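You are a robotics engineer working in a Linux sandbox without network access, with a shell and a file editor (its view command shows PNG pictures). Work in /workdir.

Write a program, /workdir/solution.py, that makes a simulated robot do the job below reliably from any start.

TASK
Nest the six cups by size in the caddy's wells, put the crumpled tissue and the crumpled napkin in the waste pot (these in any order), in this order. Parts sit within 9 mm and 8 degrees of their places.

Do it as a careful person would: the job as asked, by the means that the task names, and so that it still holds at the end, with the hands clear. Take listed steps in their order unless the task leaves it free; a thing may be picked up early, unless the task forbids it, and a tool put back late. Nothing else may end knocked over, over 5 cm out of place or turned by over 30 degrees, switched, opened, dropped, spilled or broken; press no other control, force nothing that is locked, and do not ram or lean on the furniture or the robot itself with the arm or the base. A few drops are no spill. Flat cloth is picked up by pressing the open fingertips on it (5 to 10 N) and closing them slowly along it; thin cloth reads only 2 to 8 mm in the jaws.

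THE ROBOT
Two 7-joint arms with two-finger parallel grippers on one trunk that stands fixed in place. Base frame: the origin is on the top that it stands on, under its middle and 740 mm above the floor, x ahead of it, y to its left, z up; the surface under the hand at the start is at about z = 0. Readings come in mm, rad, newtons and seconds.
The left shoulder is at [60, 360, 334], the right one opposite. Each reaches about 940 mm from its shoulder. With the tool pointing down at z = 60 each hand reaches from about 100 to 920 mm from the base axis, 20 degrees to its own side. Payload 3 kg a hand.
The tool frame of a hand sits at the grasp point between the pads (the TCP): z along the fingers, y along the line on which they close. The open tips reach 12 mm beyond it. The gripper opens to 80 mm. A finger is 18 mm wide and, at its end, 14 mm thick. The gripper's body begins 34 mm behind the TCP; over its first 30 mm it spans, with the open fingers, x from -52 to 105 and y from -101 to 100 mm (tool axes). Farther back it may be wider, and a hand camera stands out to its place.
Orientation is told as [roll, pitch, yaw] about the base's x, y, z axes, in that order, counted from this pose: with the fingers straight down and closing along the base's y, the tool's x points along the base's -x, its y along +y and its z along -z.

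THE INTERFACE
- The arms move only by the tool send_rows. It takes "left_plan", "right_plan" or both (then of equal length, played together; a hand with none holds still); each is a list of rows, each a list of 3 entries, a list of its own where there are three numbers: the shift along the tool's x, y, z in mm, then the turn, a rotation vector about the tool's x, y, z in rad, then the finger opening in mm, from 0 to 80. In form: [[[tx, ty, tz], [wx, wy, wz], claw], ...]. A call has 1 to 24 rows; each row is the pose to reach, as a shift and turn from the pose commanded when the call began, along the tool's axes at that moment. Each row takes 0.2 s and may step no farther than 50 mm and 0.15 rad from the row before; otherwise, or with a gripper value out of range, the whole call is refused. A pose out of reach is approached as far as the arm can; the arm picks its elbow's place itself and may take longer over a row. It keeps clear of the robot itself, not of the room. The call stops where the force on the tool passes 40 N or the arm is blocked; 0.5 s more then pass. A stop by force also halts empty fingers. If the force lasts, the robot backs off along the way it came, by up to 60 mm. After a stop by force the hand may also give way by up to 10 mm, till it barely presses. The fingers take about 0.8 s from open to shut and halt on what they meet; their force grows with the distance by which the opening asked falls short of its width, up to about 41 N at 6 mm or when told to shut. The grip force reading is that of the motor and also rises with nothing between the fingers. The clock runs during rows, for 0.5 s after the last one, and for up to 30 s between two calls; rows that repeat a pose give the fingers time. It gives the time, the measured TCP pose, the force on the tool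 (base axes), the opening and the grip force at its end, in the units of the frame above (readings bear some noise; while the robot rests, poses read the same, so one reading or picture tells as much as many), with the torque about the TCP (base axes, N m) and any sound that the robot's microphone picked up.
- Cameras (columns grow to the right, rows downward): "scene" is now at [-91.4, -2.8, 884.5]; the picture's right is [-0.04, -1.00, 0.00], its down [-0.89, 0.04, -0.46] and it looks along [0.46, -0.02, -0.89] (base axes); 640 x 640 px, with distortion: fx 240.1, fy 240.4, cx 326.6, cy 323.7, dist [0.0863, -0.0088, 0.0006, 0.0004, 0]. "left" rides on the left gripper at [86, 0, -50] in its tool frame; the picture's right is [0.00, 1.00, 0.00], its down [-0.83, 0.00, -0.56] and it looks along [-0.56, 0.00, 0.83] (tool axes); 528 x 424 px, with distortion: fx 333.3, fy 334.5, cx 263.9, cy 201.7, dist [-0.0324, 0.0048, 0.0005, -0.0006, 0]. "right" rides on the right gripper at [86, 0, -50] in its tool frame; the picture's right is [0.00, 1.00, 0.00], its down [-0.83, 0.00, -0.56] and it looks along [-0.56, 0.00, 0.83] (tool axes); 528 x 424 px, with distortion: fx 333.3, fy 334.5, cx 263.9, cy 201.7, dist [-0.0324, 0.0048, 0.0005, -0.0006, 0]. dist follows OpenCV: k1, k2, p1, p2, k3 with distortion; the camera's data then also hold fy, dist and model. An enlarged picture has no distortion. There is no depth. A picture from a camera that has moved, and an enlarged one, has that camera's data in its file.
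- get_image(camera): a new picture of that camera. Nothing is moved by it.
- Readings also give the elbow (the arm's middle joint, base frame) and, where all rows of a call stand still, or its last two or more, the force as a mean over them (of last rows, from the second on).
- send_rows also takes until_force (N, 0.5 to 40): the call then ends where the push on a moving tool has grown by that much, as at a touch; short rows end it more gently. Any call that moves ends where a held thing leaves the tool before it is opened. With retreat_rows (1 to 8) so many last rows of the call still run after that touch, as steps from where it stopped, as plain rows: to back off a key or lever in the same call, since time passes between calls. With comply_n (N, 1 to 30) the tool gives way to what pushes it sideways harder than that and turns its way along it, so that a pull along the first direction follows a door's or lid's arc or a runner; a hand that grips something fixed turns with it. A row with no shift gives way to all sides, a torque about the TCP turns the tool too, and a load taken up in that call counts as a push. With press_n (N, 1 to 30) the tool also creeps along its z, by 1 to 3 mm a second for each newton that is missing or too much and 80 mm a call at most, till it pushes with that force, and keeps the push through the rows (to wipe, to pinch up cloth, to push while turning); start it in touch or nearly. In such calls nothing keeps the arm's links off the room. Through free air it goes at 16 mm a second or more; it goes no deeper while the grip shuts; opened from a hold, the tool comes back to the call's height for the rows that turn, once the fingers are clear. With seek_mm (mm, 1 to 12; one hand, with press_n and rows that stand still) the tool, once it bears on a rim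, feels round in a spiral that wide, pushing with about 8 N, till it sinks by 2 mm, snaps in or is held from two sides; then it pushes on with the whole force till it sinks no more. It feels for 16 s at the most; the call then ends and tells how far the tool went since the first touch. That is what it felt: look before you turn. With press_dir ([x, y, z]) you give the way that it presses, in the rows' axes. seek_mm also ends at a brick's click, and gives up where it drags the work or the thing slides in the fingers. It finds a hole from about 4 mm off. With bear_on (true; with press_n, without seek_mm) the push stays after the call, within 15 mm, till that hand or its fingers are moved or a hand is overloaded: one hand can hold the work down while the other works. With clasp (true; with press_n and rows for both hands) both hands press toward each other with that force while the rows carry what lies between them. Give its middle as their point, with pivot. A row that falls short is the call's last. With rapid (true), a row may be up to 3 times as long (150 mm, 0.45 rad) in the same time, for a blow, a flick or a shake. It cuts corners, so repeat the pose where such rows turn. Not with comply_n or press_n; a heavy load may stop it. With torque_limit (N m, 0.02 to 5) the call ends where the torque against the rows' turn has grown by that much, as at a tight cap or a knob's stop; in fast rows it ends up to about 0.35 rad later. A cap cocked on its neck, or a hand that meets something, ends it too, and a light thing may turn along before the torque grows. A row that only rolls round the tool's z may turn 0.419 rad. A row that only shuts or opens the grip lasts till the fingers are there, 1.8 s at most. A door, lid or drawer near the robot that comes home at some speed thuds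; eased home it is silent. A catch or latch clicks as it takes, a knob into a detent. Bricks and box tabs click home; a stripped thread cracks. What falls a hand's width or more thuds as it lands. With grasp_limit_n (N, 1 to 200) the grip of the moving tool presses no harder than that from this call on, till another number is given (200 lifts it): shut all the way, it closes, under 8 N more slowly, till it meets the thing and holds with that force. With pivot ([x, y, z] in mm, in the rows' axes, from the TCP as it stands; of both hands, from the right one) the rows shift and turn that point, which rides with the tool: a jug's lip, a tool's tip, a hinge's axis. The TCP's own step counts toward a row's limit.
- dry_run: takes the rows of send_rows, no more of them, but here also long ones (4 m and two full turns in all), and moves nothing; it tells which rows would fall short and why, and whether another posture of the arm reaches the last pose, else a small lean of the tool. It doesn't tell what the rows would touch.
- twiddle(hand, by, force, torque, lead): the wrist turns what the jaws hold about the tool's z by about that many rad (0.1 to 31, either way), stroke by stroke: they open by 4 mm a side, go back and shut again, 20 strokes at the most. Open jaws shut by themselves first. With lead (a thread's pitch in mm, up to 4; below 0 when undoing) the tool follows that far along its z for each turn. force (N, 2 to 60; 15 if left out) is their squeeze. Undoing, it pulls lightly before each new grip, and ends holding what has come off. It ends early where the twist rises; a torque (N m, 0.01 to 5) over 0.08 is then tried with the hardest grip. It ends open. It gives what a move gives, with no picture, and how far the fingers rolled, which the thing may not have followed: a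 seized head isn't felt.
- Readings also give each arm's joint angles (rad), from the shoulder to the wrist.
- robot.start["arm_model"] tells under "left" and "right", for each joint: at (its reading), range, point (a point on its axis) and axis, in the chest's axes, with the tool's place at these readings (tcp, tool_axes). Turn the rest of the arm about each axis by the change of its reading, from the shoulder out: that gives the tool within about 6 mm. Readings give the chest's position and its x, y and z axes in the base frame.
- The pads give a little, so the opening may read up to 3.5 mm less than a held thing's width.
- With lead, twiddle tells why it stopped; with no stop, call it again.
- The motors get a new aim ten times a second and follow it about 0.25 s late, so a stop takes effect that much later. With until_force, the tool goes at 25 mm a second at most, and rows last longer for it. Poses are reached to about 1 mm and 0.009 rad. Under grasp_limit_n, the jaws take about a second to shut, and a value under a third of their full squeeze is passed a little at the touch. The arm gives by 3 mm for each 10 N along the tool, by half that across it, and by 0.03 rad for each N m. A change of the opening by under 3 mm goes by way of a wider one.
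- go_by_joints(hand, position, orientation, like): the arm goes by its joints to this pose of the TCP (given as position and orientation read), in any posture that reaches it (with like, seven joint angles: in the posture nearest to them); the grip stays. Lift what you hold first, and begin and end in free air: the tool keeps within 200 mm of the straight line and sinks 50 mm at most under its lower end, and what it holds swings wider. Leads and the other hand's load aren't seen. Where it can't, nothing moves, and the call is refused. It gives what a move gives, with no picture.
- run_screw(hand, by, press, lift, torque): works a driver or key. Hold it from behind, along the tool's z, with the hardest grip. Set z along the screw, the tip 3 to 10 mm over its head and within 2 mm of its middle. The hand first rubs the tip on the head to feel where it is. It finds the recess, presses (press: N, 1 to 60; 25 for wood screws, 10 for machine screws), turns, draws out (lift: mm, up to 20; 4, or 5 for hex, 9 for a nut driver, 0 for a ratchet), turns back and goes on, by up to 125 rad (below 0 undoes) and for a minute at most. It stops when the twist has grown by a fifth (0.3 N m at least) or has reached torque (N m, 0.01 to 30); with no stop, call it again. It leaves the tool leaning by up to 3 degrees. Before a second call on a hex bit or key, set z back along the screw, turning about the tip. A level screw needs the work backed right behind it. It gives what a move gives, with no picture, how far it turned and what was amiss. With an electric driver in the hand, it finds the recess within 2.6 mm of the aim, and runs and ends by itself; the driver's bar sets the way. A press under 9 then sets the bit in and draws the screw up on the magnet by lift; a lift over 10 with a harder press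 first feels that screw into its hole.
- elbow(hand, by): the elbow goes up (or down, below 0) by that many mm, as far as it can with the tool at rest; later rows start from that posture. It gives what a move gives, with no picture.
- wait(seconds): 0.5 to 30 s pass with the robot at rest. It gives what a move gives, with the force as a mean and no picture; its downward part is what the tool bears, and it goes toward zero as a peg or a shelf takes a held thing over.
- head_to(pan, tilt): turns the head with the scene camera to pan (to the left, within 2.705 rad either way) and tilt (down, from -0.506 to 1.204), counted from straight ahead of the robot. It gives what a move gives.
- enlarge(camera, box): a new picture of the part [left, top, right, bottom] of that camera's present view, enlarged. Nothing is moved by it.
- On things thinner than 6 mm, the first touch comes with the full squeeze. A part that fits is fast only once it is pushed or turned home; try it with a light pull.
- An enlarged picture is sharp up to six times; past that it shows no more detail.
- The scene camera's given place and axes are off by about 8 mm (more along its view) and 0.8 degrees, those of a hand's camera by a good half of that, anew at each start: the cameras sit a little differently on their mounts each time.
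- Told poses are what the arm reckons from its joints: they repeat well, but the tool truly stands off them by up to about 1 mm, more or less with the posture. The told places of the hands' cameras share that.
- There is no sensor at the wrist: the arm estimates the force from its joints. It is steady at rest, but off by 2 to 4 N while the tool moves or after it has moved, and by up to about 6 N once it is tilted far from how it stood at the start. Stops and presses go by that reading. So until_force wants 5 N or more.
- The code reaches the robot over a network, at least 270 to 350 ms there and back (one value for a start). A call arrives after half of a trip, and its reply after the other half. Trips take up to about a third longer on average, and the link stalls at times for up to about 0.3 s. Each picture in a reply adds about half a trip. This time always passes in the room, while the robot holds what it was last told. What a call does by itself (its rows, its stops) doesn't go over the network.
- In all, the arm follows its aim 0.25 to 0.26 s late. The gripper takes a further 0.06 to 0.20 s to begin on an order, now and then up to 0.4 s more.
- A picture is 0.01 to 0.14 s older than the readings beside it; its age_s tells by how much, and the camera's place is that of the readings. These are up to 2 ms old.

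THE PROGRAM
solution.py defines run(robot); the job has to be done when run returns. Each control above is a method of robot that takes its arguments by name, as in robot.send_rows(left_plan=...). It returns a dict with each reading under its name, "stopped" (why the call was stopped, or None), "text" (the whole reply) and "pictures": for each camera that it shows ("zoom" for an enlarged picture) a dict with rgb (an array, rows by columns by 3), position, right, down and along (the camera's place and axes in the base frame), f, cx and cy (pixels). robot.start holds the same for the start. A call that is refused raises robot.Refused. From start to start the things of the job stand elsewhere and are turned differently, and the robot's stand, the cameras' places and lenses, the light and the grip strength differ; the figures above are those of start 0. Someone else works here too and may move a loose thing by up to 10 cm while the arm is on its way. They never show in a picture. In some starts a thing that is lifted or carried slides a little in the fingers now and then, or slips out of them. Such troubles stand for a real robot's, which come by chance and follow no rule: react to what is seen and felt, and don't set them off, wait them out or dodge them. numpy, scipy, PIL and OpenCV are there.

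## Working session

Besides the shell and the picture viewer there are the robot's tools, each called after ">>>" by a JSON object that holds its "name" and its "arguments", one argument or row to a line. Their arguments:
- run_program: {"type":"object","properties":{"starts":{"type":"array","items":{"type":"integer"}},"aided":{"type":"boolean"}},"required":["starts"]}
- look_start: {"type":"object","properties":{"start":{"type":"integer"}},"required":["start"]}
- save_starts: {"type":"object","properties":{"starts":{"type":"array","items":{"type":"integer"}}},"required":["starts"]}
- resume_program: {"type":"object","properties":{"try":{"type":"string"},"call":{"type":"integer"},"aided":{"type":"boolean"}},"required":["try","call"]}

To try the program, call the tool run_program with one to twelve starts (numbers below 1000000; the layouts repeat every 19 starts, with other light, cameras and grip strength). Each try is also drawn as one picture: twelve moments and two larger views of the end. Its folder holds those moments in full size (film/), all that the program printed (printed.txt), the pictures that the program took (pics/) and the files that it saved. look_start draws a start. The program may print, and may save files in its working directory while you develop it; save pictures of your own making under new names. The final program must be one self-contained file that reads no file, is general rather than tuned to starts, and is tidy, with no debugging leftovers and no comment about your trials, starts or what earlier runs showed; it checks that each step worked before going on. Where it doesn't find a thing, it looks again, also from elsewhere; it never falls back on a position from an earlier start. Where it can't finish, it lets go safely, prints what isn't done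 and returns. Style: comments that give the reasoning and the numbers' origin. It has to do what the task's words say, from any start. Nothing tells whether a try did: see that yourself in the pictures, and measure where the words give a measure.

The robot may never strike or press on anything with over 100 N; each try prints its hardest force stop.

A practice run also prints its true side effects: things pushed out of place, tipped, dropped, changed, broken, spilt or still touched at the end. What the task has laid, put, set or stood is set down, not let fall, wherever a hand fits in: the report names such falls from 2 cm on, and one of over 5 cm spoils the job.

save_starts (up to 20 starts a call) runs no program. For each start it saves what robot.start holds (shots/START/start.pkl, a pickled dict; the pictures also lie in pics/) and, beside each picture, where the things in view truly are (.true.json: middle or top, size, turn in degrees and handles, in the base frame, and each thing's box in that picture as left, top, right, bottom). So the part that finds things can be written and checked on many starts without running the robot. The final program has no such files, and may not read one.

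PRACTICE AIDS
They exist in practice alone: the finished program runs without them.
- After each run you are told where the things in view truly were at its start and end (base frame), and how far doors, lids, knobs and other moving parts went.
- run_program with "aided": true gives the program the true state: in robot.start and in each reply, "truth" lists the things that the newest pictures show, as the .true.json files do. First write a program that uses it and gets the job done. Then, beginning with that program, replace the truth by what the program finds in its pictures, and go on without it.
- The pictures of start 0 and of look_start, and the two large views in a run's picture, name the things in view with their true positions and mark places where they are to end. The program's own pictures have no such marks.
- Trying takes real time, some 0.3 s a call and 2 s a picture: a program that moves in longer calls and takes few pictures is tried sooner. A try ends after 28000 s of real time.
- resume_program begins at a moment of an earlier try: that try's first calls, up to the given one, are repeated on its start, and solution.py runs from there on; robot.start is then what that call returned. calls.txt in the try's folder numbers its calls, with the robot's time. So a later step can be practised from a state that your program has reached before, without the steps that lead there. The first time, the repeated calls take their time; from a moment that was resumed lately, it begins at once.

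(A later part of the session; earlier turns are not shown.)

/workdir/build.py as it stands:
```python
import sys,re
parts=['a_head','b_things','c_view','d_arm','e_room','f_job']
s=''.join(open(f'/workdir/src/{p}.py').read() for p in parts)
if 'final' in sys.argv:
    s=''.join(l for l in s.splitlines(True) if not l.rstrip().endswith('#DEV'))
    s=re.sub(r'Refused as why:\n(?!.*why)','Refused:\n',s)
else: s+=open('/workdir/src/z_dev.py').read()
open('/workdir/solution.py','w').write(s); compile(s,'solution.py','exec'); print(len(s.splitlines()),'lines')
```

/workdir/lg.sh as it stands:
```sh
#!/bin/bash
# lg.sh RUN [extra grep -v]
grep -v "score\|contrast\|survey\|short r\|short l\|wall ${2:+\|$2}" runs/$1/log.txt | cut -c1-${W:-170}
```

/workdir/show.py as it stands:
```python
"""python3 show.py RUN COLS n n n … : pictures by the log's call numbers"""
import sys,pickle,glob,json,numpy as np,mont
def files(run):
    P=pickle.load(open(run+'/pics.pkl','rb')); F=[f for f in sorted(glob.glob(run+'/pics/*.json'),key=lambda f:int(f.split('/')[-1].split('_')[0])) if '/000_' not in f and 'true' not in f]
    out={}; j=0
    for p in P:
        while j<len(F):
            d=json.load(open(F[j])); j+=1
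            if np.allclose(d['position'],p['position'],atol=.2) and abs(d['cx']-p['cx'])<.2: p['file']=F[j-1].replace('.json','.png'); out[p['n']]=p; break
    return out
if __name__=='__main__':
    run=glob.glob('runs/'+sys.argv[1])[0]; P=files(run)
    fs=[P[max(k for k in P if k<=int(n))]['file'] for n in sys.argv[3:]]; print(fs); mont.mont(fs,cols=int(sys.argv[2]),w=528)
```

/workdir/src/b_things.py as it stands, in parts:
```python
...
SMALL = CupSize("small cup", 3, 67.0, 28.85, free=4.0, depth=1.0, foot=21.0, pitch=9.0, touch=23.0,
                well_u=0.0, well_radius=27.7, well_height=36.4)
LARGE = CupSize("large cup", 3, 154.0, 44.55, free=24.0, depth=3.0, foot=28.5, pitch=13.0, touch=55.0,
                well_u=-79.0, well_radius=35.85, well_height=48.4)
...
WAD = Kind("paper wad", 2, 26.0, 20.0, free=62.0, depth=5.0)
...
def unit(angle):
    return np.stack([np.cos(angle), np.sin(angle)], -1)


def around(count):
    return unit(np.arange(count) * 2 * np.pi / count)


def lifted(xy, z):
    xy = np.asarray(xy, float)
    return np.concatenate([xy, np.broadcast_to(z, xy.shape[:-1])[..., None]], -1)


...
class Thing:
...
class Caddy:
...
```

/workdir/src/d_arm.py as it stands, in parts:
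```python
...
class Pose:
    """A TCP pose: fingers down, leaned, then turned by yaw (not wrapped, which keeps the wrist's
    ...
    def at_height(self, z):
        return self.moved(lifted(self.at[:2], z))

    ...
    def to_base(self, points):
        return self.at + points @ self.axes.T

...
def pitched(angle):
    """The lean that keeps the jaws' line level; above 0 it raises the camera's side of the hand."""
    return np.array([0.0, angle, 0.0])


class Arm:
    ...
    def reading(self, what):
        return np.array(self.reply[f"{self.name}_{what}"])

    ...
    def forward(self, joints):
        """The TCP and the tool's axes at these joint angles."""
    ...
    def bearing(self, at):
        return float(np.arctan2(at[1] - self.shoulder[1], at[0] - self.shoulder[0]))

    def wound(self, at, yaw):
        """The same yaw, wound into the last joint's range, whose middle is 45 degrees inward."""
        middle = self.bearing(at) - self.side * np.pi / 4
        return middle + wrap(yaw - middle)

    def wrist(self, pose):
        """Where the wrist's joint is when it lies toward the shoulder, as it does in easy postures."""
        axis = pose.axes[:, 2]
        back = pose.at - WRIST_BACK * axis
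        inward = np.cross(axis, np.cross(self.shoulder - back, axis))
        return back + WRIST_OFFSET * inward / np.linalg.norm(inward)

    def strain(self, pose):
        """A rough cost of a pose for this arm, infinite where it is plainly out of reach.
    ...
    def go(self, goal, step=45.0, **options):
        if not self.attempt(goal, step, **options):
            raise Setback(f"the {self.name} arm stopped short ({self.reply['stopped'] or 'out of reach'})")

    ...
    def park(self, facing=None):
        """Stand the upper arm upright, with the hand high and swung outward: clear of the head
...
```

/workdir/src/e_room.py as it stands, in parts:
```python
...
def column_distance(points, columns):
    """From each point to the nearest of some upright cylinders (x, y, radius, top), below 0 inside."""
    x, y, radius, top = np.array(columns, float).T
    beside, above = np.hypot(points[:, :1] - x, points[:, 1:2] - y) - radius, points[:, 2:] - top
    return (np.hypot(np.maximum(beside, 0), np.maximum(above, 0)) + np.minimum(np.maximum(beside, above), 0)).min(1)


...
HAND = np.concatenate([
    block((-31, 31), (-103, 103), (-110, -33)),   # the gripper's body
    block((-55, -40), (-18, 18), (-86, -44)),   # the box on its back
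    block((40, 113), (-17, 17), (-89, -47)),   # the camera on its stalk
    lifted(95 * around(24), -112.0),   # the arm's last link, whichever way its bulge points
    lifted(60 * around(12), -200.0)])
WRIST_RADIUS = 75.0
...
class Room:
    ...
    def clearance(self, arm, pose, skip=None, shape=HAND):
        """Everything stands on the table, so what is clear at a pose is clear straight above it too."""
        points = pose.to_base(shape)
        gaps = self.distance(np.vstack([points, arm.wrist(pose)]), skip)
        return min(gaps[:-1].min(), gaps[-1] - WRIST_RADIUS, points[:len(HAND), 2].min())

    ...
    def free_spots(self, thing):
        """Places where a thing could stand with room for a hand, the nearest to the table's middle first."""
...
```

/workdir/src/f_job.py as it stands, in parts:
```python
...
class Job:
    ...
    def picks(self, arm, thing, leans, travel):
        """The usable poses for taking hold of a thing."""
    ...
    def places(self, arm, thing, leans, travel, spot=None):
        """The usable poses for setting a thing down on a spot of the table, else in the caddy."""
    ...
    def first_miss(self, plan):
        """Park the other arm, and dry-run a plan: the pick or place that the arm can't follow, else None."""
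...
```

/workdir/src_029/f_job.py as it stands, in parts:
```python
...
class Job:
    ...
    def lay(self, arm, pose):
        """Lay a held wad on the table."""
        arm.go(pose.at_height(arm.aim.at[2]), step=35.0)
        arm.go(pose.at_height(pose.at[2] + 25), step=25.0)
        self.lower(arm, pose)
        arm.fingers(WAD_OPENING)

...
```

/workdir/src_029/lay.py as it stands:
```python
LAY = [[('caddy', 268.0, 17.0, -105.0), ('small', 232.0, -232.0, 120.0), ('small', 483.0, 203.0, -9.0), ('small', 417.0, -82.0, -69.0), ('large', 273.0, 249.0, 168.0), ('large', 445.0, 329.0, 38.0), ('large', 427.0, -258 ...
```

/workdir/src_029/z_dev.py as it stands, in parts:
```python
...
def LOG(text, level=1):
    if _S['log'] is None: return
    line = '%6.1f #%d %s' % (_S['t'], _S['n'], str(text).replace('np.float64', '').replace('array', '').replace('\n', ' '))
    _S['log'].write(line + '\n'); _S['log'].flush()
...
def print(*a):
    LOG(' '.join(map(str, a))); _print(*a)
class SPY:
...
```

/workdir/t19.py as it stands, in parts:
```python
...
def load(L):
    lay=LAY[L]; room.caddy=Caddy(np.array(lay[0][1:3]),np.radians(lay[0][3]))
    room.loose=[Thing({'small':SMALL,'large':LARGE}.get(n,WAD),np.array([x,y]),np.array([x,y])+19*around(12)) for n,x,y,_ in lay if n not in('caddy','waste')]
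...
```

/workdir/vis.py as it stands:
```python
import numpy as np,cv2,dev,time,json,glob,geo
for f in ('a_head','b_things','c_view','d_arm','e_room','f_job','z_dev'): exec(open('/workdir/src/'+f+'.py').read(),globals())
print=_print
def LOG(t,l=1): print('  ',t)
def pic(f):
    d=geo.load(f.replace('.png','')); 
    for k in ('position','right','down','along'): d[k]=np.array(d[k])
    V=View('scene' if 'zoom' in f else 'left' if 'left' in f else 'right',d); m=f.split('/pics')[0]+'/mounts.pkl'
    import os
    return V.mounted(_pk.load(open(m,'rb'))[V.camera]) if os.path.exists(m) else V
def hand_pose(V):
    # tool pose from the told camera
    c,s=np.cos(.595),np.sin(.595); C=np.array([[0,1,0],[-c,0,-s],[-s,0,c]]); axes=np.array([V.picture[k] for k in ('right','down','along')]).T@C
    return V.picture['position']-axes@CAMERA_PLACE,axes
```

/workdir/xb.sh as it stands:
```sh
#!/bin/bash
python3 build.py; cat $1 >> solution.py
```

>>> {"name": "run_program", "arguments": {
  "starts": [100,109,111,96,98,99],
  "aided": true
}}

```text
start 100: the program ran to its end; ended at 621 s after 367 calls; force stops 0; side effects: none; picture: runs/031_start100/film.png
truly, at the start (base frame, mm): cup caddy middle [186.0, -82.0, 35.0], turned -176.0 degrees; small used cup middle [110.0, -220.0, 34.0], turned 123.0 degrees; small used cup middle [388.0, -30.0, 34.0], turned -132.0 degrees; small used cup middle [459.0, -134.0, 34.0], turned 111.0 degrees; large used cup middle [294.0, 131.0, 78.0], turned -64.0 degrees; large used cup middle [484.0, 158.0, 78.0], turned 151.0 degrees; large used cup middle [354.0, -257.0, 78.0], turned 164.0 degrees; crumpled tissue middle [210.0, -266.0, 14.0], turned 164.0 degrees; waste pot top [105.0, -87.0, 14.0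], turned -176.0 degrees; crumpled napkin middle [215.0, 268.0, 12.0], turned 54.0 degrees
truly, at the end (base frame, mm): cup caddy middle [186.0, -82.0, 35.0], turned -176.0 degrees; small used cup middle [186.0, -80.0, 67.0], turned -117.0 degrees; small used cup middle [186.0, -80.0, 48.0], turned -134.0 degrees; small used cup middle [186.0, -80.0, 57.0], turned 118.0 degrees; large used cup middle [265.0, -77.0, 115.0], turned -66.0 degrees; large used cup middle [265.0, -77.0, 92.0], turned 153.0 degrees; large used cup middle [265.0, -77.0, 106.0], turned 168.0 degrees; crumpled tissue middle [122.0, -91.0, 49.0], turned -178.0 degrees; waste pot top [105.0, -87.0, 14.0], turned -176.0 degrees; crumpled napkin middle [102.0, -88.0, 26.0], turned 53.0 degrees
The job is done.

start 109: the program ran to its end; ended at 627 s after 353 calls; force stops 0; side effects: none; picture: runs/031_start109/film.png
truly, at the start (base frame, mm): cup caddy middle [231.0, -133.0, 35.0], turned -36.0 degrees; small used cup middle [224.0, -341.0, 34.0], turned 109.0 degrees; small used cup middle [469.0, -69.0, 34.0], turned -145.0 degrees; small used cup middle [569.0, -144.0, 34.0], turned 97.0 degrees; large used cup middle [329.0, 111.0, 78.0], turned -176.0 degrees; large used cup middle [570.0, 113.0, 78.0], turned -99.0 degrees; large used cup middle [443.0, -308.0, 78.0], turned 109.0 degrees; crumpled tissue middle [437.0, -421.0, 14.0], turned 63.0 degrees; waste pot top [296.0, -181.0, 14.0], turned -36.0 degrees; crumpled napkin middle [356.0, 299.0, 12.0], turned -36.0 degrees
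truly, at the end (base frame, mm): cup caddy middle [231.0, -133.0, 35.0], turned -36.0 degrees; small used cup middle [231.0, -132.0, 71.0], turned 33.0 degrees; large used cup middle [166.0, -88.0, 106.0], turned -178.0 degrees; large used cup middle [166.0, -88.0, 92.0], turned -102.0 degrees; large used cup middle [166.0, -88.0, 119.0], turned 110.0 degrees; crumpled tissue middle [278.0, -169.0, 42.0], turned -74.0 degrees; waste pot top [296.0, -181.0, 14.0], turned -36.0 degrees; crumpled napkin middle [302.0, -184.0, 26.0], turned 150.0 degrees
The job is done.

start 111: the program ran to its end; ended at 598 s after 986 calls; force stops 1, the hardest at 40 N; side effects: none; picture: runs/031_start111/film.png
truly, at the start (base frame, mm): cup caddy middle [329.0, -171.0, 35.0], turned 27.0 degrees; small used cup middle [223.0, -368.0, 34.0], turned -145.0 degrees; small used cup middle [549.0, -47.0, 34.0], turned -104.0 degrees; small used cup middle [555.0, -155.0, 34.0], turned 136.0 degrees; large used cup middle [316.0, 115.0, 78.0], turned 143.0 degrees; large used cup middle [463.0, 85.0, 78.0], turned -92.0 degrees; large used cup middle [463.0, -360.0, 78.0], turned 18.0 degrees; crumpled tissue middle [342.0, -318.0, 14.0], turned 76.0 degrees; waste pot top [402.0, -135.0, 14.0], turned 27.0 degrees; crumpled napkin middle [278.0, 326.0, 12.0], turned 128.0 degrees
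truly, at the end (base frame, mm): cup caddy middle [329.0, -171.0, 35.0], turned 27.0 degrees; small used cup middle [223.0, -368.0, 34.0], turned -145.0 degrees; small used cup middle [330.0, -172.0, 60.0], turned -89.0 degrees; small used cup middle [330.0, -172.0, 48.0], turned 152.0 degrees; large used cup middle [316.0, 115.0, 78.0], turned 143.0 degrees; large used cup middle [463.0, 85.0, 78.0], turned -92.0 degrees; large used cup middle [463.0, -360.0, 78.0], turned 18.0 degrees; crumpled tissue middle [342.0, -318.0, 14.0], turned 76.0 degrees; waste pot top [402.0, -135.0, 14.0], turned 27.0 degrees; crumpled napkin middle [278.0, 326.0, 12.0], turned 128.0 degrees
Setback: the small cup is no longer where it was.
Setback: no arm has a clear way to a small cup.
Setback: no arm has a clear way to a small cup.
Setback: no arm has a clear way to a small cup.
Setback: no arm has a clear way to a small cup.
Setback: no arm has a clear way to a small cup.
Setback: no arm has a clear way to a small cup.
Setback: no arm has a clear way to a small cup.
Not done: only 2 of the 3 small cups are in the caddy.
Not done: only 0 of the 3 large cups are in the caddy.
Not done: only 0 of the 2 paper wads are in the caddy.
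The job could not be finished and checked.

start 96: the program ran to its end; ended at 610 s after 362 calls; force stops 0; side effects: none; picture: runs/031_start96/film.png
truly, at the start (base frame, mm): cup caddy middle [325.0, -100.0, 35.0], turned -90.0 degrees; small used cup middle [167.0, -220.0, 34.0], turned 20.0 degrees; small used cup middle [591.0, -97.0, 34.0], turned 71.0 degrees; small used cup middle [444.0, -240.0, 34.0], turned -76.0 degrees; large used cup middle [163.0, 124.0, 78.0], turned -160.0 degrees; large used cup middle [533.0, 105.0, 78.0], turned 142.0 degrees; large used cup middle [340.0, -310.0, 78.0], turned -84.0 degrees; crumpled tissue middle [310.0, -413.0, 14.0], turned 25.0 degrees; waste pot top [325.0, -181.0, 14.0], turned -90.0 degrees; crumpled napkin middle [298.0, 326.0, 12.0], turned 133.0 degrees
truly, at the end (base frame, mm): cup caddy middle [325.0, -101.0, 35.0], turned -90.0 degrees; small used cup middle [324.0, -101.0, 68.0], turned -88.0 degrees; small used cup middle [324.0, -101.0, 48.0], turned 61.0 degrees; small used cup middle [324.0, -101.0, 57.0], turned -83.0 degrees; large used cup middle [325.0, -22.0, 106.0], turned 156.0 degrees; large used cup middle [325.0, -22.0, 92.0], turned 140.0 degrees; large used cup middle [325.0, -22.0, 121.0], turned -40.0 degrees; crumpled tissue middle [320.0, -163.0, 45.0], turned 74.0 degrees; waste pot top [325.0, -182.0, 14.0], turned -90.0 degrees; crumpled napkin middle [328.0, -184.0, 26.0], turned 34.0 degrees
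Setback: the small cup is no longer where it was.
The job is done.

start 98: the program ran to its end; ended at 743 s after 389 calls; force stops 0; side effects: none; picture: runs/031_start98/film.png
truly, at the start (base frame, mm): cup caddy middle [278.0, -61.0, 35.0], turned -103.0 degrees; small used cup middle [356.0, -318.0, 34.0], turned 103.0 degrees; small used cup middle [419.0, -112.0, 34.0], turned 69.0 degrees; small used cup middle [525.0, -75.0, 34.0], turned -83.0 degrees; large used cup middle [130.0, 159.0, 78.0], turned -41.0 degrees; large used cup middle [473.0, 105.0, 78.0], turned -110.0 degrees; large used cup middle [502.0, -288.0, 78.0], turned -4.0 degrees; crumpled tissue middle [263.0, -433.0, 14.0], turned 112.0 degrees; waste pot top [260.0, -140.0, 14.0], turned -103.0 degrees; crumpled napkin middle [401.0, 309.0, 12.0], turned 35.0 degrees
truly, at the end (base frame, mm): cup caddy middle [278.0, -61.0, 35.0], turned -103.0 degrees; small used cup middle [279.0, -60.0, 69.0], turned 117.0 degrees; small used cup middle [279.0, -60.0, 48.0], turned 75.0 degrees; small used cup middle [279.0, -60.0, 59.0], turned -83.0 degrees; large used cup middle [295.0, 17.0, 118.0], turned -40.0 degrees; large used cup middle [295.0, 17.0, 105.0], turned -113.0 degrees; large used cup middle [295.0, 17.0, 92.0], turned -5.0 degrees; crumpled tissue middle [264.0, -124.0, 33.0], turned -122.0 degrees; waste pot top [260.0, -140.0, 14.0], turned -103.0 degrees; crumpled napkin middle [259.0, -156.0, 26.0], turned -96.0 degrees
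Setback: no further paper wad is to be seen.
The job is done.

start 99: the program ran to its end; ended at 539 s after 306 calls; force stops 0; side effects: none; picture: runs/031_start99/film.png
truly, at the start (base frame, mm): cup caddy middle [312.0, -26.0, 35.0], turned -114.0 degrees; small used cup middle [111.0, -125.0, 34.0], turned 1.0 degrees; small used cup middle [557.0, -3.0, 34.0], turned -108.0 degrees; small used cup middle [513.0, -134.0, 34.0], turned 75.0 degrees; large used cup middle [132.0, 98.0, 78.0], turned 74.0 degrees; large used cup middle [501.0, 182.0, 78.0], turned -177.0 degrees; large used cup middle [394.0, -298.0, 78.0], turned -29.0 degrees; crumpled tissue middle [256.0, -205.0, 14.0], turned -140.0 degrees; waste pot top [279.0, -100.0, 14.0], turned -114.0 degrees; crumpled napkin middle [233.0, 301.0, 12.0], turned -124.0 degrees
truly, at the end (base frame, mm): cup caddy middle [312.0, -26.0, 35.0], turned -114.0 degrees; small used cup middle [313.0, -27.0, 66.0], turned 6.0 degrees; small used cup middle [313.0, -27.0, 48.0], turned -102.0 degrees; small used cup middle [313.0, -27.0, 57.0], turned 78.0 degrees; large used cup middle [344.0, 46.0, 105.0], turned 76.0 degrees; large used cup middle [344.0, 46.0, 92.0], turned -175.0 degrees; large used cup middle [345.0, 46.0, 120.0], turned -29.0 degrees; crumpled tissue middle [283.0, -82.0, 33.0], turned -138.0 degrees; waste pot top [279.0, -100.0, 14.0], turned -114.0 degrees; crumpled napkin middle [272.0, -113.0, 26.0], turned -165.0 degrees
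Setback: the small cup is no longer where it was.
The job is done.
```

```bash
cd /workdir; W=200 ./lg.sh 031_start111 "dry\|true:\|hold slid\|mouth\|ring again" | head -40; grep "dry" runs/031_start111/log.txt | head -100 | sed -e 's/.*dry /dry /' -e 's/short by.*//' -e 's/fall short: row \([0-9]*\)[^(]*(/\1 /' | sort | uniq -c | sort -rn | head -20
```

```text
  77.3 #37 calibrated 28 rings misfit 0.65 [('scene', 7), ('left', 9), ('right', 12)]
  81.4 #41 plan left small cup at [ 555. -155.] cost 0.7 pick yaw -3.14 lean 0.00 room 30 place yaw -3.14 lean [0. 0.] z 80 room 44 refusals 0 spot None
  93.9 #44 seen small cup [ 555.7 -156.1] err [ 0.7 -1.1]
  98.3 #47 Setback: the small cup is no longer where it was.
 104.3 #49 STOP go_by_joints stopped (left hand): the force on the tool passed its limit at 40 N (the readings are from after the stop); the commanded pose is now the measured one
 111.1 #54 searching
 115.4 #57 searching
 120.0 #60 searching
 125.0 #63 searching
 131.3 #66 searching
 140.8 #70 searching
 145.6 #72 plan left small cup at [ 510. -131.] cost 1.0 pick yaw -3.14 lean 0.00 room 30 place yaw -3.14 lean [0. 0.] z 80 room 44 refusals 0 spot None
 154.7 #75 seen small cup [ 510.3 -131.5] err [ 0.3 -1.5]
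 159.2 #78 seen small cup [ 509.8 -131.2] err [-0.2 -1.2]
 164.9 #82 spread gap 22.4 bias 1.0
 180.3 #91 seated short 1.1 force [0.9 0.4 0.5]
 183.9 #94 stack off [ 0.6 -1.1] rim over [  1.2  -7.8 -16.8]
 199.1 #101 searching
 203.7 #104 searching
 208.2 #107 searching
 213.2 #110 searching
 219.2 #113 searching
 228.5 #117 searching
 233.2 #119 plan left small cup at [549. -48.] cost 1.0 pick yaw -1.83 lean 0.00 room 27 place yaw -1.83 lean [0. 0.] z 89 room 39 refusals 0 spot None
 239.3 #121 seen small cup [549.2 -48. ] err [ 0.2 -1. ]
 243.6 #124 seen small cup [548.9 -48.3] err [-0.1 -1.3]
 251.4 #128 spread gap 22.4 bias 1.0
 267.4 #137 seated short 4.7 force [-0.5 -0.1 -0.2]
 271.0 #140 stack off [ 0.7 -0.8] rim over [12.7  3.7 -5.3]
 282.2 #241 Setback: no arm has a clear way to a small cup.
 321.2 #341 Setback: no arm has a clear way to a small cup.
 360.7 #513 Setback: no arm has a clear way to a small cup.
 423.8 #613 Setback: no arm has a clear way to a small cup.
 462.7 #785 Setback: no arm has a clear way to a small cup.
 525.5 #885 Setback: no arm has a clear way to a small cup.
 564.1 #985 Setback: no arm has a clear way to a small cup.
 597.5 #986 Not done: only 2 of the 3 small cups are in the caddy.
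 597.5 #986 Not done: only 0 of the 3 large cups are in the caddy.
 597.5 #986 Not done: only 0 of the 2 paper wads are in the caddy.
 597.5 #986 The job could not be finished and checked.
     48 dry left of 12: left hand would 6 row 6: the arm would meet the other arm; 
     27 dry left of 11: left hand would 6 row 6: the arm would meet the other arm; 
     17 dry right of 9: right hand would 4 row 4: the arm would meet the robot's body; 
      3 dry right of 9: right hand would 5 row 5: the arm would meet the robot's body; 
      3 dry left of 12: left hand would 7 row 7: the arm would meet the other arm; 
      1 dry right of 10: right hand would 4 row 4: the arm would meet the robot's body; 
      1 dry left of 11: left hand would 5 row 5: the arm would meet the other arm; 
```

```bash
cd /workdir && for r in 100 109 96 98 99; do echo == $r; grep -h "Setback\|STOP\|TEXT\|pressed\|pot gap\|wad gap\|wad core\|pot change\|searching\|spot \[\|park ref\|calibrated" runs/031_start$r/log.txt | cut -c1-150; done
```

```text
== 100
  78.4 #38 calibrated 32 rings misfit 0.65 [('scene', 8), ('left', 9), ('right', 15)]
 191.5 #129 plan right small cup at [ 109. -220.] cost 14.3 pick yaw 1.57 lean 0.55 room 14 place yaw 3.67 lean [0.   0.55] z 66 room 35 refusals 8 sp
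 447.1 #252 pressed to 6.1 force [-0.4 -0.6  4.6]
 490.8 #285 wad core 1.00
 496.9 #288 wad gap 36.9
 524.8 #302 pot gap 36.9 z 52.7 short -0.6
 532.1 #307 pot change [4454, 3471, 2243, 1069]
 570.1 #337 wad core 1.00
 576.6 #340 wad gap 31.5
 591.5 #350 pot gap 30.8 z 65.5 short 8.5
 597.5 #354 pot change [3761, 2638, 2080, 1469]
== 109
  77.2 #38 calibrated 29 rings misfit 0.99 [('scene', 8), ('left', 10), ('right', 11)]
 203.1 #140 plan right small cup at [ 224. -340.] cost 17.0 pick yaw 0.52 lean 0.55 room 38 place yaw -0.79 lean [0.   0.55] z 66 room 22 refusals 15 
 429.6 #246 pressed to 1.6 force [ 1.1 -1.3  5.9]
 486.2 #275 pressed to 4.9 force [3.3 2.4 0.7]
 519.3 #293 wad gap 32.8
 539.6 #304 pot gap 32.2 z 48.0 short 0.1
 546.7 #309 pot change [2826, 1475, 888, 509]
 573.6 #322 wad core 1.00
 579.8 #325 wad gap 32.5
 597.3 #335 pot gap 32.5 z 58.6 short 1.6
 604.5 #340 pot change [1853, 1502, 1294, 1051]
== 96
  74.4 #38 calibrated 27 rings misfit 0.84 [('scene', 8), ('left', 7), ('right', 12)]
 140.4 #75 Setback: the small cup is no longer where it was.
 205.2 #143 plan right small cup at [ 167. -221.] cost 9.6 pick yaw 0.79 lean 0.55 room 33 place yaw -1.05 lean [0.   0.55] z 66 room 37 refusals 8 sp
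 461.5 #271 pressed to 3.7 force [ 0.5 -0.9  9.6]
 496.2 #298 wad core 1.00
 502.6 #301 wad gap 34.6
 522.1 #312 pot gap 34.3 z 48.5 short -0.7
 530.2 #317 pot change [3740, 2649, 2043, 1206]
 556.9 #332 wad gap 32.4
 573.2 #342 pot gap 32.1 z 61.3 short 4.3
 580.9 #347 pot change [2728, 2400, 2173, 1771]
== 98
  76.0 #37 calibrated 34 rings misfit 0.91 [('scene', 8), ('left', 11), ('right', 15)]
 395.7 #208 searching
 401.1 #211 searching
 405.8 #214 searching
 410.7 #217 searching
 417.9 #220 searching
 427.2 #224 searching
 432.0 #227 searching
 436.6 #230 searching
 441.7 #233 searching
 447.9 #236 searching
 471.4 #248 wad gap 32.5
 489.0 #258 pot gap 32.5 z 53.1 short 0.2
 496.5 #263 pot change [2760, 1929, 1320, 642]
 539.8 #284 searching
 544.9 #287 searching
 549.6 #290 searching
 554.3 #293 searching
 561.2 #296 searching
 571.0 #300 searching
 575.9 #303 searching
 580.9 #306 searching
 586.0 #309 searching
 592.3 #312 searching
 597.0 #313 Setback: no further paper wad is to be seen.
 629.7 #330 searching
 635.1 #333 searching
 640.8 #336 searching
 646.5 #339 searching
 652.9 #342 searching
 663.3 #346 searching
 686.3 #359 wad gap 32.9
 705.0 #369 pot gap 31.5 z 57.1 short 0.2
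 712.0 #374 pot change [2785, 2052, 1657, 1324]
== 99
  75.3 #38 calibrated 27 rings misfit 0.66 [('scene', 8), ('left', 9), ('right', 10)]
  93.3 #47 Setback: the small cup is no longer where it was.
 429.7 #237 wad gap 35.3
 445.9 #247 pot gap 34.3 z 52.9 short -0.2
 452.8 #252 pot change [2511, 1887, 1502, 990]
 491.8 #277 wad gap 32.4
 508.1 #288 pot gap 32.4 z 57.0 short -0.1
 515.2 #293 pot change [3033, 2061, 1546, 1060]
```

```bash
cd /workdir && sed -n 45,56p runs/031_start111/calls.txt; ls runs/031_start111 runs/031_start111/film; grep " plan " runs/029_start16/log.txt | cut -c1-200; python3 - <<'E'
import pickle,numpy as np
P=pickle.load(open('/workdir/runs/031_start111/pics.pkl','rb'))
for p in P:
    if 44<=p['n']<=57: print(p['n'],p['tags'][:3],{k:v for k,v in p['rep'].items() if k in('left_position','left_orientation','left_joint angles','left_elbow','left_force','right_position')})
E
python3 show.py 031_start111 3 47 50 51
```

```text
45 95.9 s send_rows
46 98.3 s send_rows
47 98.7 s get_image
48 101.6 s send_rows
49 104.3 s go_by_joints
50 104.7 s enlarge
51 105.1 s enlarge
52 107.5 s dry_run
53 111.1 s send_rows
54 111.4 s get_image
55 112.8 s dry_run
56 115.4 s send_rows
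runs/031_start111:
calls.txt
film
film.png
log.txt
mounts.pkl
pics
pics.pkl
printed.txt
solution.py

runs/031_start111/film:
00_0s.png
01_31s.png
02_60s.png
03_85s.png
04_111s.png
05_141s.png
06_191s.png
07_241s.png
08_301s.png
09_380s.png
10_495s.png
11_598s.png
  80.2 #42 plan left small cup at [ 555. -155.] cost 0.7 pick yaw -2.09 lean 0.00 room 30 place yaw -2.09 lean [0. 0.] z 80 room 44 refusals 0
 127.3 #67 plan left small cup at [549. -47.] cost 0.7 pick yaw -1.83 lean 0.00 room 27 place yaw -1.83 lean [0. 0.] z 89 room 39 refusals 0
 179.9 #129 plan left small cup at [ 219. -369.] cost 15.1 pick yaw 0.52 lean 0.55 room 44 place yaw 0.26 lean [0.   0.55] z 66 room 24 refusals 12
 234.5 #180 plan left small cup at [ 223. -368.] cost 11.8 pick yaw 0.52 lean 0.43 room 47 place yaw -0.00 lean [0.   0.43] z 66 room 28 refusals 8
 292.7 #204 plan left small cup at [520. -82.] cost 0.9 pick yaw -2.09 lean 0.00 room 34 place yaw -2.09 lean [0. 0.] z 98 room 39 refusals 0
44 ['picture', 'hand_view', 'confirm'] {}
47 ['picture', 'hand_view', 'confirm'] {}
50 ['head_view', 'find_caddy', 'survey'] {}
51 ['head_view', 'find_caddy', 'survey'] {}
54 ['picture', 'hand_view', 'look_from'] {}
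57 ['picture', 'hand_view', 'look_from'] {}
['runs/031_start111/pics/062_left.png', 'runs/031_start111/pics/066_zoom.png', 'runs/031_start111/pics/067_zoom.png']
```

View /workdir/m.png

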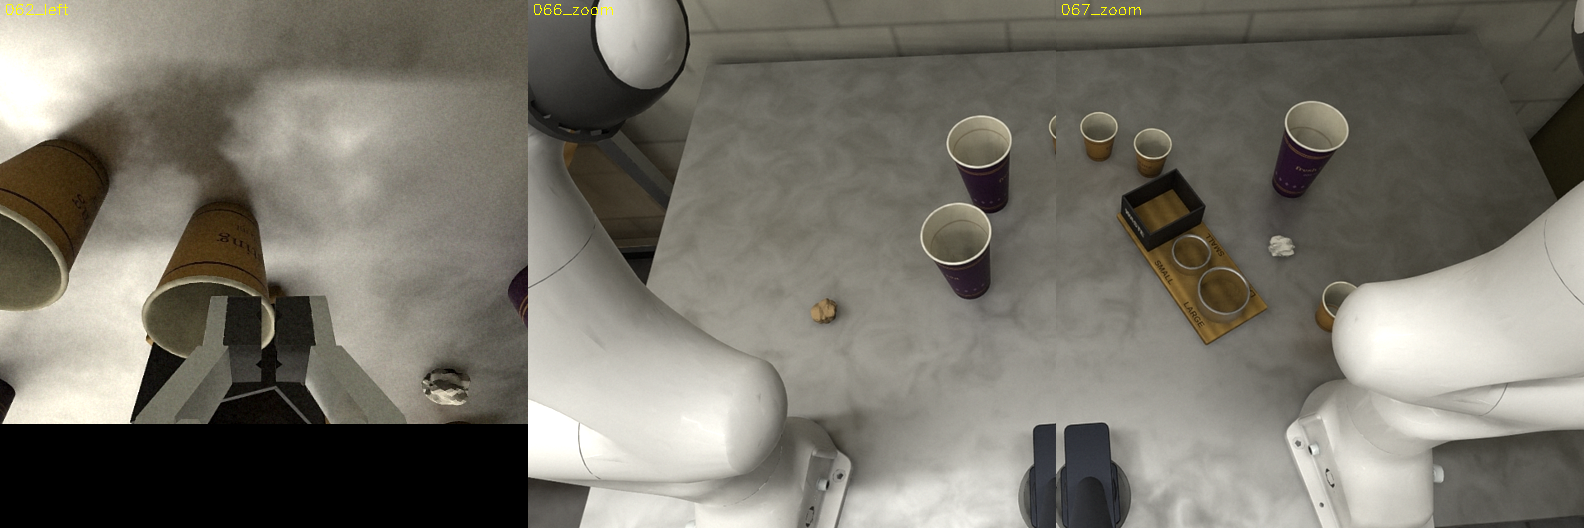

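```bash
cd /workdir && cat > x3.py <<'E'


def run(robot):
    robot = SPY(robot); job = Job(robot); left, right = job.arms
    for a in job.arms: a.park()
    LOG('park at %s %s' % (left.aim.at.round(), left.aim.yaw))
    parked = left.reading("joint angles")
    left.opening = 4.0
    left.go(Pose(np.array([555, -155, 300.]), -3.14, pitched(0)))
    now = left.reading("joint angles"); LOG('joints %s -> %s' % (now, parked))
    for s in np.linspace(0, 1, 11):
        at, ax = left.forward(now + s * (parked - now)); LOG('share %.1f tcp %s hand max x %.0f' % (s, at.round(), (at + HAND @ ax.T)[:, 0].max()))
    left.go(Pose(np.array([450, 560, 400.]), .55, pitched(0))); left.park()
    right.opening = 4.0
    for xy in ((223, -368), (195, -360)):
        at = lifted(np.array(xy, float), 66.0); b = right.bearing(at)
        for lean in (0.55, 0.7, -0.43, -0.55, -0.7):
            out = ''
            for off in (-1.05, -0.79, -0.52, -0.26, 0, 0.26, 0.52, 0.79, 1.05):
                p = Pose(at, right.wound(at, b + off + (np.pi if lean < 0 else 0)), pitched(lean))
                st = max(right.strain(p), right.strain(p.at_height(250)))
                m = right.first_miss(p.at_height(250), p) if st < np.inf else 'x'
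                out += ' %5.2f:%s(%.1f)' % (off, 'OK' if m is None else m, st)
            LOG('RES %s lean %.2f %s' % (xy, lean, out))
E
./xb.sh x3.py
```

```text
1429 lines
```

>>> {"name": "run_program", "arguments": {
  "starts": [111],
  "aided": true
}}

```text
start 111: the program ran to its end; ended at 41 s after 55 calls; force stops 0; side effects: none; picture: runs/032_start111/film.png
truly, at the start (base frame, mm): cup caddy middle [329.0, -171.0, 35.0], turned 27.0 degrees; small used cup middle [223.0, -368.0, 34.0], turned -145.0 degrees; small used cup middle [549.0, -47.0, 34.0], turned -104.0 degrees; small used cup middle [555.0, -155.0, 34.0], turned 136.0 degrees; large used cup middle [316.0, 115.0, 78.0], turned 143.0 degrees; large used cup middle [463.0, 85.0, 78.0], turned -92.0 degrees; large used cup middle [463.0, -360.0, 78.0], turned 18.0 degrees; crumpled tissue middle [342.0, -318.0, 14.0], turned 76.0 degrees; waste pot top [402.0, -135.0, 14.0], turned 27.0 degrees; crumpled napkin middle [278.0, 326.0, 12.0], turned 128.0 degrees
truly, at the end (base frame, mm): cup caddy middle [329.0, -171.0, 35.0], turned 27.0 degrees; small used cup middle [223.0, -368.0, 34.0], turned -145.0 degrees; small used cup middle [549.0, -47.0, 34.0], turned -104.0 degrees; small used cup middle [555.0, -155.0, 34.0], turned 136.0 degrees; large used cup middle [316.0, 115.0, 78.0], turned 143.0 degrees; large used cup middle [463.0, 85.0, 78.0], turned -92.0 degrees; large used cup middle [463.0, -360.0, 78.0], turned 18.0 degrees; crumpled tissue middle [342.0, -318.0, 14.0], turned 76.0 degrees; waste pot top [402.0, -135.0, 14.0], turned 27.0 degrees; crumpled napkin middle [278.0, 326.0, 12.0], turned 128.0 degrees
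```

```bash
cd /workdir && grep -v "dry" runs/032_start111/log.txt | cut -c1-230; grep "dry" runs/032_start111/log.txt | sed -e 's/.*fall short: //' -e 's/; another.*//' -e 's/the arm would meet//' | cut -c1-90 | head -50
```

```text
   6.0 #2 park at [532. 648. 533.] 0.8240030000032499
  14.8 #4 joints [ 0.7    0.559  0.145  1.356 -0.084  1.234 -2.293] -> [-0.051  0.    -0.496  1.55  -0.002  1.588  0.278]
  14.8 #4 share 0.0 tcp [ 554. -155.  301.] hand max x 667
  14.8 #4 share 0.1 tcp [607. -80. 327.] hand max x 718
  14.8 #4 share 0.2 tcp [650.   1. 353.] hand max x 743
  14.8 #4 share 0.3 tcp [679.  87. 379.] hand max x 785
  14.8 #4 share 0.4 tcp [696. 175. 405.] hand max x 798
  14.8 #4 share 0.5 tcp [699. 264. 430.] hand max x 805
  14.8 #4 share 0.6 tcp [689. 351. 455.] hand max x 783
  14.8 #4 share 0.7 tcp [666. 435. 478.] hand max x 761
  14.8 #4 share 0.8 tcp [632. 513. 499.] hand max x 728
  14.8 #4 share 0.9 tcp [587. 585. 517.] hand max x 682
  14.8 #4 share 1.0 tcp [533. 648. 534.] hand max x 629
  25.5 #14 RES (223, -368) lean 0.55  -1.05:x(inf) -0.79:1(4.4) -0.52:OK(3.9) -0.26:OK(3.6)  0.00:OK(3.5)  0.26:OK(3.6)  0.52:1(3.9)  0.79:1(4.4)  1.05:x(inf)
  25.5 #23 RES (223, -368) lean 0.70  -1.05:OK(3.9) -0.79:OK(3.2) -0.52:OK(2.6) -0.26:OK(2.3)  0.00:OK(2.2)  0.26:OK(2.3)  0.52:OK(2.6)  0.79:OK(3.2)  1.05:1(3.8)
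  25.5 #26 RES (223, -368) lean -0.43  -1.05:x(inf) -0.79:x(inf) -0.52:x(inf) -0.26:1(4.9)  0.00:1(5.2)  0.26:1(5.7)  0.52:x(inf)  0.79:x(inf)  1.05:x(inf)
  25.5 #31 RES (223, -368) lean -0.55  -1.05:x(inf) -0.79:OK(4.4) -0.52:OK(4.0) -0.26:OK(3.9)  0.00:OK(4.1)  0.26:1(4.7)  0.52:x(inf)  0.79:x(inf)  1.05:x(inf)
  25.5 #37 RES (223, -368) lean -0.70  -1.05:OK(3.8) -0.79:OK(3.2) -0.52:OK(2.7) -0.26:OK(2.5)  0.00:OK(2.8)  0.26:OK(3.3)  0.52:x(inf)  0.79:x(inf)  1.05:x(inf)
  25.5 #40 RES (195, -360) lean 0.55  -1.05:x(inf) -0.79:x(inf) -0.52:x(inf) -0.26:1(4.7)  0.00:1(4.6)  0.26:1(4.7)  0.52:x(inf)  0.79:x(inf)  1.05:x(inf)
  25.5 #47 RES (195, -360) lean 0.70  -1.05:x(inf) -0.79:1(4.1) -0.52:OK(3.7) -0.26:OK(3.4)  0.00:OK(3.3)  0.26:OK(3.4)  0.52:OK(3.7)  0.79:1(4.1)  1.05:x(inf)
  25.5 #47 RES (195, -360) lean -0.43  -1.05:x(inf) -0.79:x(inf) -0.52:x(inf) -0.26:x(inf)  0.00:x(inf)  0.26:x(inf)  0.52:x(inf)  0.79:x(inf)  1.05:x(inf)
  25.5 #50 RES (195, -360) lean -0.55  -1.05:x(inf) -0.79:x(inf) -0.52:x(inf) -0.26:1(5.0)  0.00:1(5.2)  0.26:1(5.8)  0.52:x(inf)  0.79:x(inf)  1.05:x(inf)
  25.5 #55 RES (195, -360) lean -0.70  -1.05:x(inf) -0.79:1(4.1) -0.52:OK(3.7) -0.26:OK(3.6)  0.00:OK(3.9)  0.26:1(4.4)  0.52:x(inf)  0.79:x(inf)  1.05:x(inf)
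row 4 (row 4:  the robot's body; short by 147.0 mm and 0.0 rad
row 4 (row 4:  the robot's body; short by 78.0 mm and 0.0 rad
row 4 (row 4:  the robot's body; short by 129.0 mm and 0.0 rad; no clear posture reaches t
row 4 (row 4:  the robot's body; short by 69.0 mm and 0.0 rad
row 4 (row 4:  the robot's body; short by 114.0 mm and 0.0 rad
row 4 (row 4:  the robot's body; short by 106.0 mm and 0.0 rad
row 4 (row 4:  the robot's body; short by 108.0 mm and 0.0 rad
row 4 (row 4:  the robot's body; short by 35.0 mm and 0.0 rad; no clear posture reaches th
row 4 (row 4:  the robot's body; short by 157.0 mm and 0.0 rad; no clear posture reaches t
row 4 (row 4:  the robot's body; short by 168.0 mm and 0.0 rad; no clear posture reaches t
row 4 (row 4:  the robot's body; short by 158.0 mm and 0.0 rad; no clear posture reaches t
row 4 (row 4:  the robot's body; short by 135.0 mm and 0.0 rad; no clear posture reaches t
row 4 (row 4:  the robot's body; short by 99.0 mm and 0.0 rad; no clear posture reaches th
row 4 (row 4:  the robot's body; short by 116.0 mm and 0.0 rad; no clear posture reaches t
row 4 (row 4:  the robot's body; short by 108.0 mm and 0.0 rad; no clear posture reaches t
row 4 (row 4:  the robot's body; short by 108.0 mm and 0.0 rad; no clear posture reaches t
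row 4 (row 4:  the robot's body; short by 96.0 mm and 0.0 rad; no clear posture reaches th
row 4 (row 4:  the robot's body; short by 9.0 mm and 0.0 rad
```

```bash
cd /workdir && cat > off.py <<'E'
from vis import *
import pickle
exec(open('src/lay.py').read())
class Fake:
    start=pickle.load(open('shots/16/start.pkl','rb')); Refused=Exception
def job_for(L):
    job=Job(Fake()); room=job.room; lay=LAY[L]
    room.caddy = Caddy(np.array(lay[0][1:3]), np.radians(lay[0][3]))
    room.loose = [Thing({'small': SMALL, 'large': LARGE}.get(n, WAD), np.array([x, y]), np.array([x, y]) + 19 * around(12)) for n, x, y, _ in lay if n not in ('caddy', 'waste')]
    return job
E
cat > t28.py <<'E'
from off import *
job=job_for(16); room=job.room; room.done[SMALL]=2; th=room.loose[0]; del room.loose[1:3]
print(room.free_spots(th)[:6:2])
for arm in job.arms:
  for lean in (0.43,0.55,0.7):
    P=job.picks(arm,th,[pitched(lean)],250)
    print(arm.name,lean,[(round(float(p.yaw),2),round(float(c),1),round(float(arm.strain(p)),1),round(room.clearance(arm,p,th))) for p,c in sorted(P.items(),key=lambda i:i[1])][:9])
    for spot in room.free_spots(th)[:6:2]:
        Q=job.places(arm,th,[pitched(lean)],250,spot); print('    place',spot,[(round(float(p.yaw),2),round(float(c),1)) for p,c in sorted(Q.items(),key=lambda i:i[1])][:4])
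E
python3 t28.py; grep "dry right" runs/031_start111/log.txt | head -22 | cut -c1-170
```

```text
[array([520., -80.]), array([560., -80.]), array([600., -40.])]
left 0.43 [(0.52, 4.8, 1.2, 47), (0.26, 5.9, 1.6, 37), (0.0, 6.5, 2.1, 39), (-3.93, 7.8, 0.0, 39), (-4.71, 8.3, 1.0, 55), (-3.67, 8.5, 0.0, 37), (-4.45, 8.8, 0.5, 57), (-4.19, 9.1, 0.2, 54), (-3.4, 9.3, 0.0, 46)]
    place [520. -80.] [(-0.0, 1.1), (-0.26, 1.4), (-2.36, 1.5), (-2.88, 1.5)]
    place [560. -80.] [(-2.88, 1.1), (-2.62, 1.1), (-2.36, 1.1), (-2.09, 1.1)]
    place [600. -40.] [(-2.36, 1.1), (-2.62, 1.2), (-2.09, 1.6), (-1.83, 3.3)]
left 0.55 [(0.52, 3.9, 1.2, 43), (0.26, 5.1, 1.7, 32), (0.0, 5.8, 2.5, 35), (-4.71, 9.0, 1.0, 50), (-3.93, 9.3, 0.0, 34), (-4.45, 9.5, 0.5, 52), (-3.67, 10.3, 0.0, 32), (-4.19, 10.5, 0.2, 49), (-3.4, 12.2, 0.0, 44)]
    place [520. -80.] [(0.26, 2.2), (-0.0, 2.3), (0.52, 2.9), (-2.62, 2.9)]
    place [560. -80.] [(-2.88, 1.8), (-2.62, 1.8), (-2.36, 1.8), (-2.09, 1.8)]
    place [600. -40.] [(-2.36, 1.8), (-2.62, 2.0), (-2.09, 2.0), (-1.83, 3.7)]
left 0.7 [(0.52, 4.1, 1.1, 38), (0.26, 5.1, 1.9, 26), (0.0, 5.9, 3.0, 30), (-4.71, 10.1, 1.0, 40), (-4.45, 10.6, 0.5, 44), (-3.93, 11.5, 0.0, 28), (-4.19, 12.0, 0.2, 44), (-3.67, 13.2, 0.0, 27), (-3.4, 13.9, 0.0, 40)]
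    place [520. -80.] [(0.26, 3.4), (0.52, 4.0), (-0.0, 4.6), (-0.26, 5.2)]
    place [560. -80.] [(-2.09, 3.0), (-2.36, 3.5), (-2.88, 3.8), (-2.62, 3.8)]
    place [600. -40.] [(-2.36, 2.9), (-2.09, 2.9), (-2.62, 3.5), (-1.83, 4.9)]
right 0.43 [(0.0, 8.7, 4.6, 39), (-0.26, 8.8, 4.7, 51), (0.26, 8.8, 4.7, 37)]
    place [520. -80.] [(-0.26, 1.1), (0.0, 1.1), (-0.52, 1.2), (0.26, 1.5)]
    place [560. -80.] [(0.52, 1.1), (0.79, 1.1), (-0.52, 1.2), (0.26, 1.3)]
    place [600. -40.] [(3.67, 1.8), (3.93, 2.1), (3.14, 3.2), (1.57, 4.0)]
right 0.55 [(-0.79, 6.2, 4.3, 50), (0.52, 6.7, 4.0, 43), (0.0, 6.7, 3.5, 35), (-0.52, 6.9, 3.8, 51), (-0.26, 6.9, 3.6, 50), (0.26, 7.0, 3.7, 32), (0.79, 7.3, 4.5, 59)]
    place [520. -80.] [(0.0, 1.8), (-0.26, 1.8), (-0.52, 1.9), (0.26, 2.2)]
    place [560. -80.] [(0.79, 1.9), (3.4, 2.1), (-0.79, 2.1), (-1.05, 2.4)]
    place [600. -40.] [(3.67, 2.5), (3.93, 2.8), (3.14, 6.5), (3.4, 7.5)]
right 0.7 [(0.0, 5.1, 2.2, 30), (-0.26, 5.2, 2.3, 40), (0.26, 5.5, 2.3, 26), (-0.52, 5.5, 2.5, 45), (0.52, 5.6, 2.7, 38), (-0.79, 6.0, 3.0, 43), (0.79, 6.4, 3.3, 48), (-1.05, 8.8, 3.7, 46), (1.05, 10.2, 4.0, 42)]
    place [520. -80.] [(-0.26, 2.9), (-0.52, 3.0), (0.26, 3.2), (0.0, 3.2)]
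    place [560. -80.] [(-1.05, 4.0), (1.05, 5.0), (3.14, 5.6), (-0.79, 5.6)]
    place [600. -40.] [(3.93, 4.0), (3.67, 4.0), (3.4, 9.7)]
 282.2 #173 dry right of 9: right hand would fall short: row 4, 5 (row 4: the arm would meet the robot's body; short by 112.0 mm and 0.0 rad; another posture of the arm r
 282.2 #176 dry right of 9: right hand would fall short: row 4, 5 (row 4: the arm would meet the robot's body; short by 89.0 mm and 0.0 rad; another posture of the arm re
 282.2 #179 dry right of 9: right hand would fall short: row 4, 5 (row 4: the arm would meet the robot's body; short by 144.0 mm and 0.0 rad; another posture of the arm r
 282.2 #183 dry right of 9: right hand would fall short: row 4, 5, 6 (row 4: the arm would meet the robot's body; short by 144.0 mm and 0.0 rad; another posture of the ar
 282.2 #185 dry right of 9: right hand would fall short: row 5 (row 5: the arm would meet the robot's body; short by 66.0 mm and 0.0 rad; another posture of the arm reach
 282.2 #188 dry right of 9: right hand would fall short: row 4, 5 (row 4: the arm would meet the robot's body; short by 125.0 mm and 0.0 rad; another posture of the arm r
 282.2 #192 dry right of 9: right hand would fall short: row 4, 5 (row 4: the arm would meet the robot's body; short by 148.0 mm and 0.0 rad; another posture of the arm r
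 282.2 #197 dry right of 9: right hand would fall short: row 4, 5 (row 4: the arm would meet the robot's body; short by 112.0 mm and 0.0 rad; another posture of the arm r
 282.2 #200 dry right of 9: right hand would fall short: row 4, 5 (row 4: the arm would meet the robot's body; short by 89.0 mm and 0.0 rad; another posture of the arm re
 282.2 #203 dry right of 9: right hand would fall short: row 4, 5 (row 4: the arm would meet the robot's body; short by 144.0 mm and 0.0 rad; another posture of the arm r
 282.2 #206 dry right of 9: right hand would fall short: row 4, 5 (row 4: the arm would meet the robot's body; short by 144.0 mm and 0.0 rad; another posture of the arm r
 282.2 #209 dry right of 9: right hand would fall short: row 5 (row 5: the arm would meet the robot's body; short by 66.0 mm and 0.0 rad; another posture of the arm reach
 282.2 #212 dry right of 9: right hand would fall short: row 4, 5 (row 4: the arm would meet the robot's body; short by 125.0 mm and 0.0 rad; another posture of the arm r
 282.2 #216 dry right of 9: right hand would fall short: row 4, 5 (row 4: the arm would meet the robot's body; short by 148.0 mm and 0.0 rad; another posture of the arm r
 282.2 #222 dry right of 10: right hand would fall short: row 4, 5 (row 4: the arm would meet the robot's body; short by 112.0 mm and 0.0 rad; another posture of the arm 
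 282.2 #225 dry right of 9: right hand would fall short: row 4, 5, 6 (row 4: the arm would meet the robot's body; short by 89.0 mm and 0.0 rad; another posture of the arm
 282.2 #228 dry right of 9: right hand would fall short: row 4, 5, 9 (row 4: the arm would meet the robot's body; short by 144.0 mm and 0.0 rad; another posture of the ar
 282.2 #231 dry right of 9: right hand would fall short: row 4, 5, 9 (row 4: the arm would meet the robot's body; short by 144.0 mm and 0.0 rad; another posture of the ar
 282.2 #234 dry right of 9: right hand would fall short: row 5 (row 5: the arm would meet the robot's body; short by 66.0 mm and 0.0 rad; another posture of the arm reach
 282.2 #237 dry right of 9: right hand would fall short: row 4, 5 (row 4: the arm would meet the robot's body; short by 125.0 mm and 0.0 rad; another posture of the arm r
 282.2 #241 dry right of 9: right hand would fall short: row 4, 5, 9 (row 4: the arm would meet the robot's body; short by 148.0 mm and 0.0 rad; another posture of the ar
 321.2 #273 dry right of 9: right hand would fall short: row 4, 5 (row 4: the arm would meet the robot's body; short by 112.0 mm and 0.0 rad; another posture of the arm r
```

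```bash
cd /workdir && cat > x4.py <<'E'


def run(robot):
    robot = SPY(robot); job = Job(robot); left, right = job.arms
    rng = np.random.default_rng(int(abs(robot.start['left_position'][0]) * 10))
    for a in job.arms: a.park()
    out = []
    for k in range(6):
        arm, idle = job.arms[k % 2], job.arms[1 - k % 2]
        b = -idle.side * rng.uniform(-0.5, 1.4)
        arm.park(); idle.park(b)
        n = 0
        while n < 22:
            xy = idle.shoulder[:2] + rng.uniform(140, 300) * unit(b + rng.uniform(-.1, .1))
            z, travel = [(21, 250), (66, 250), (151, 332)][rng.integers(3)]
            at = lifted(xy, float(z)); p = Pose(at, arm.wound(at, rng.uniform(0, 6.28)), pitched(rng.choice([0, .15, .3, .43, .55, .7, -.18])))
            if max(arm.strain(p), arm.strain(p.at_height(travel))) > 4: continue
            own = column_distance(np.vstack([p.to_base(HAND), arm.wrist(p)]), job.room.own)
            if min(own[:-1].min(), own[-1] - WRIST_RADIUS) < -5: continue
            n += 1
            m = arm.first_miss(p.at_height(travel), p)
            out.append((arm.name, p.at, p.yaw, p.lean[1], travel, m, arm.strain(p), arm.strain(p.at_height(travel))))
            LOG('S %s' % (out[-1],))
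    _pk.dump(out, open('dry.pkl', 'wb'))
E
./xb.sh x4.py
```

```text
1429 lines
```

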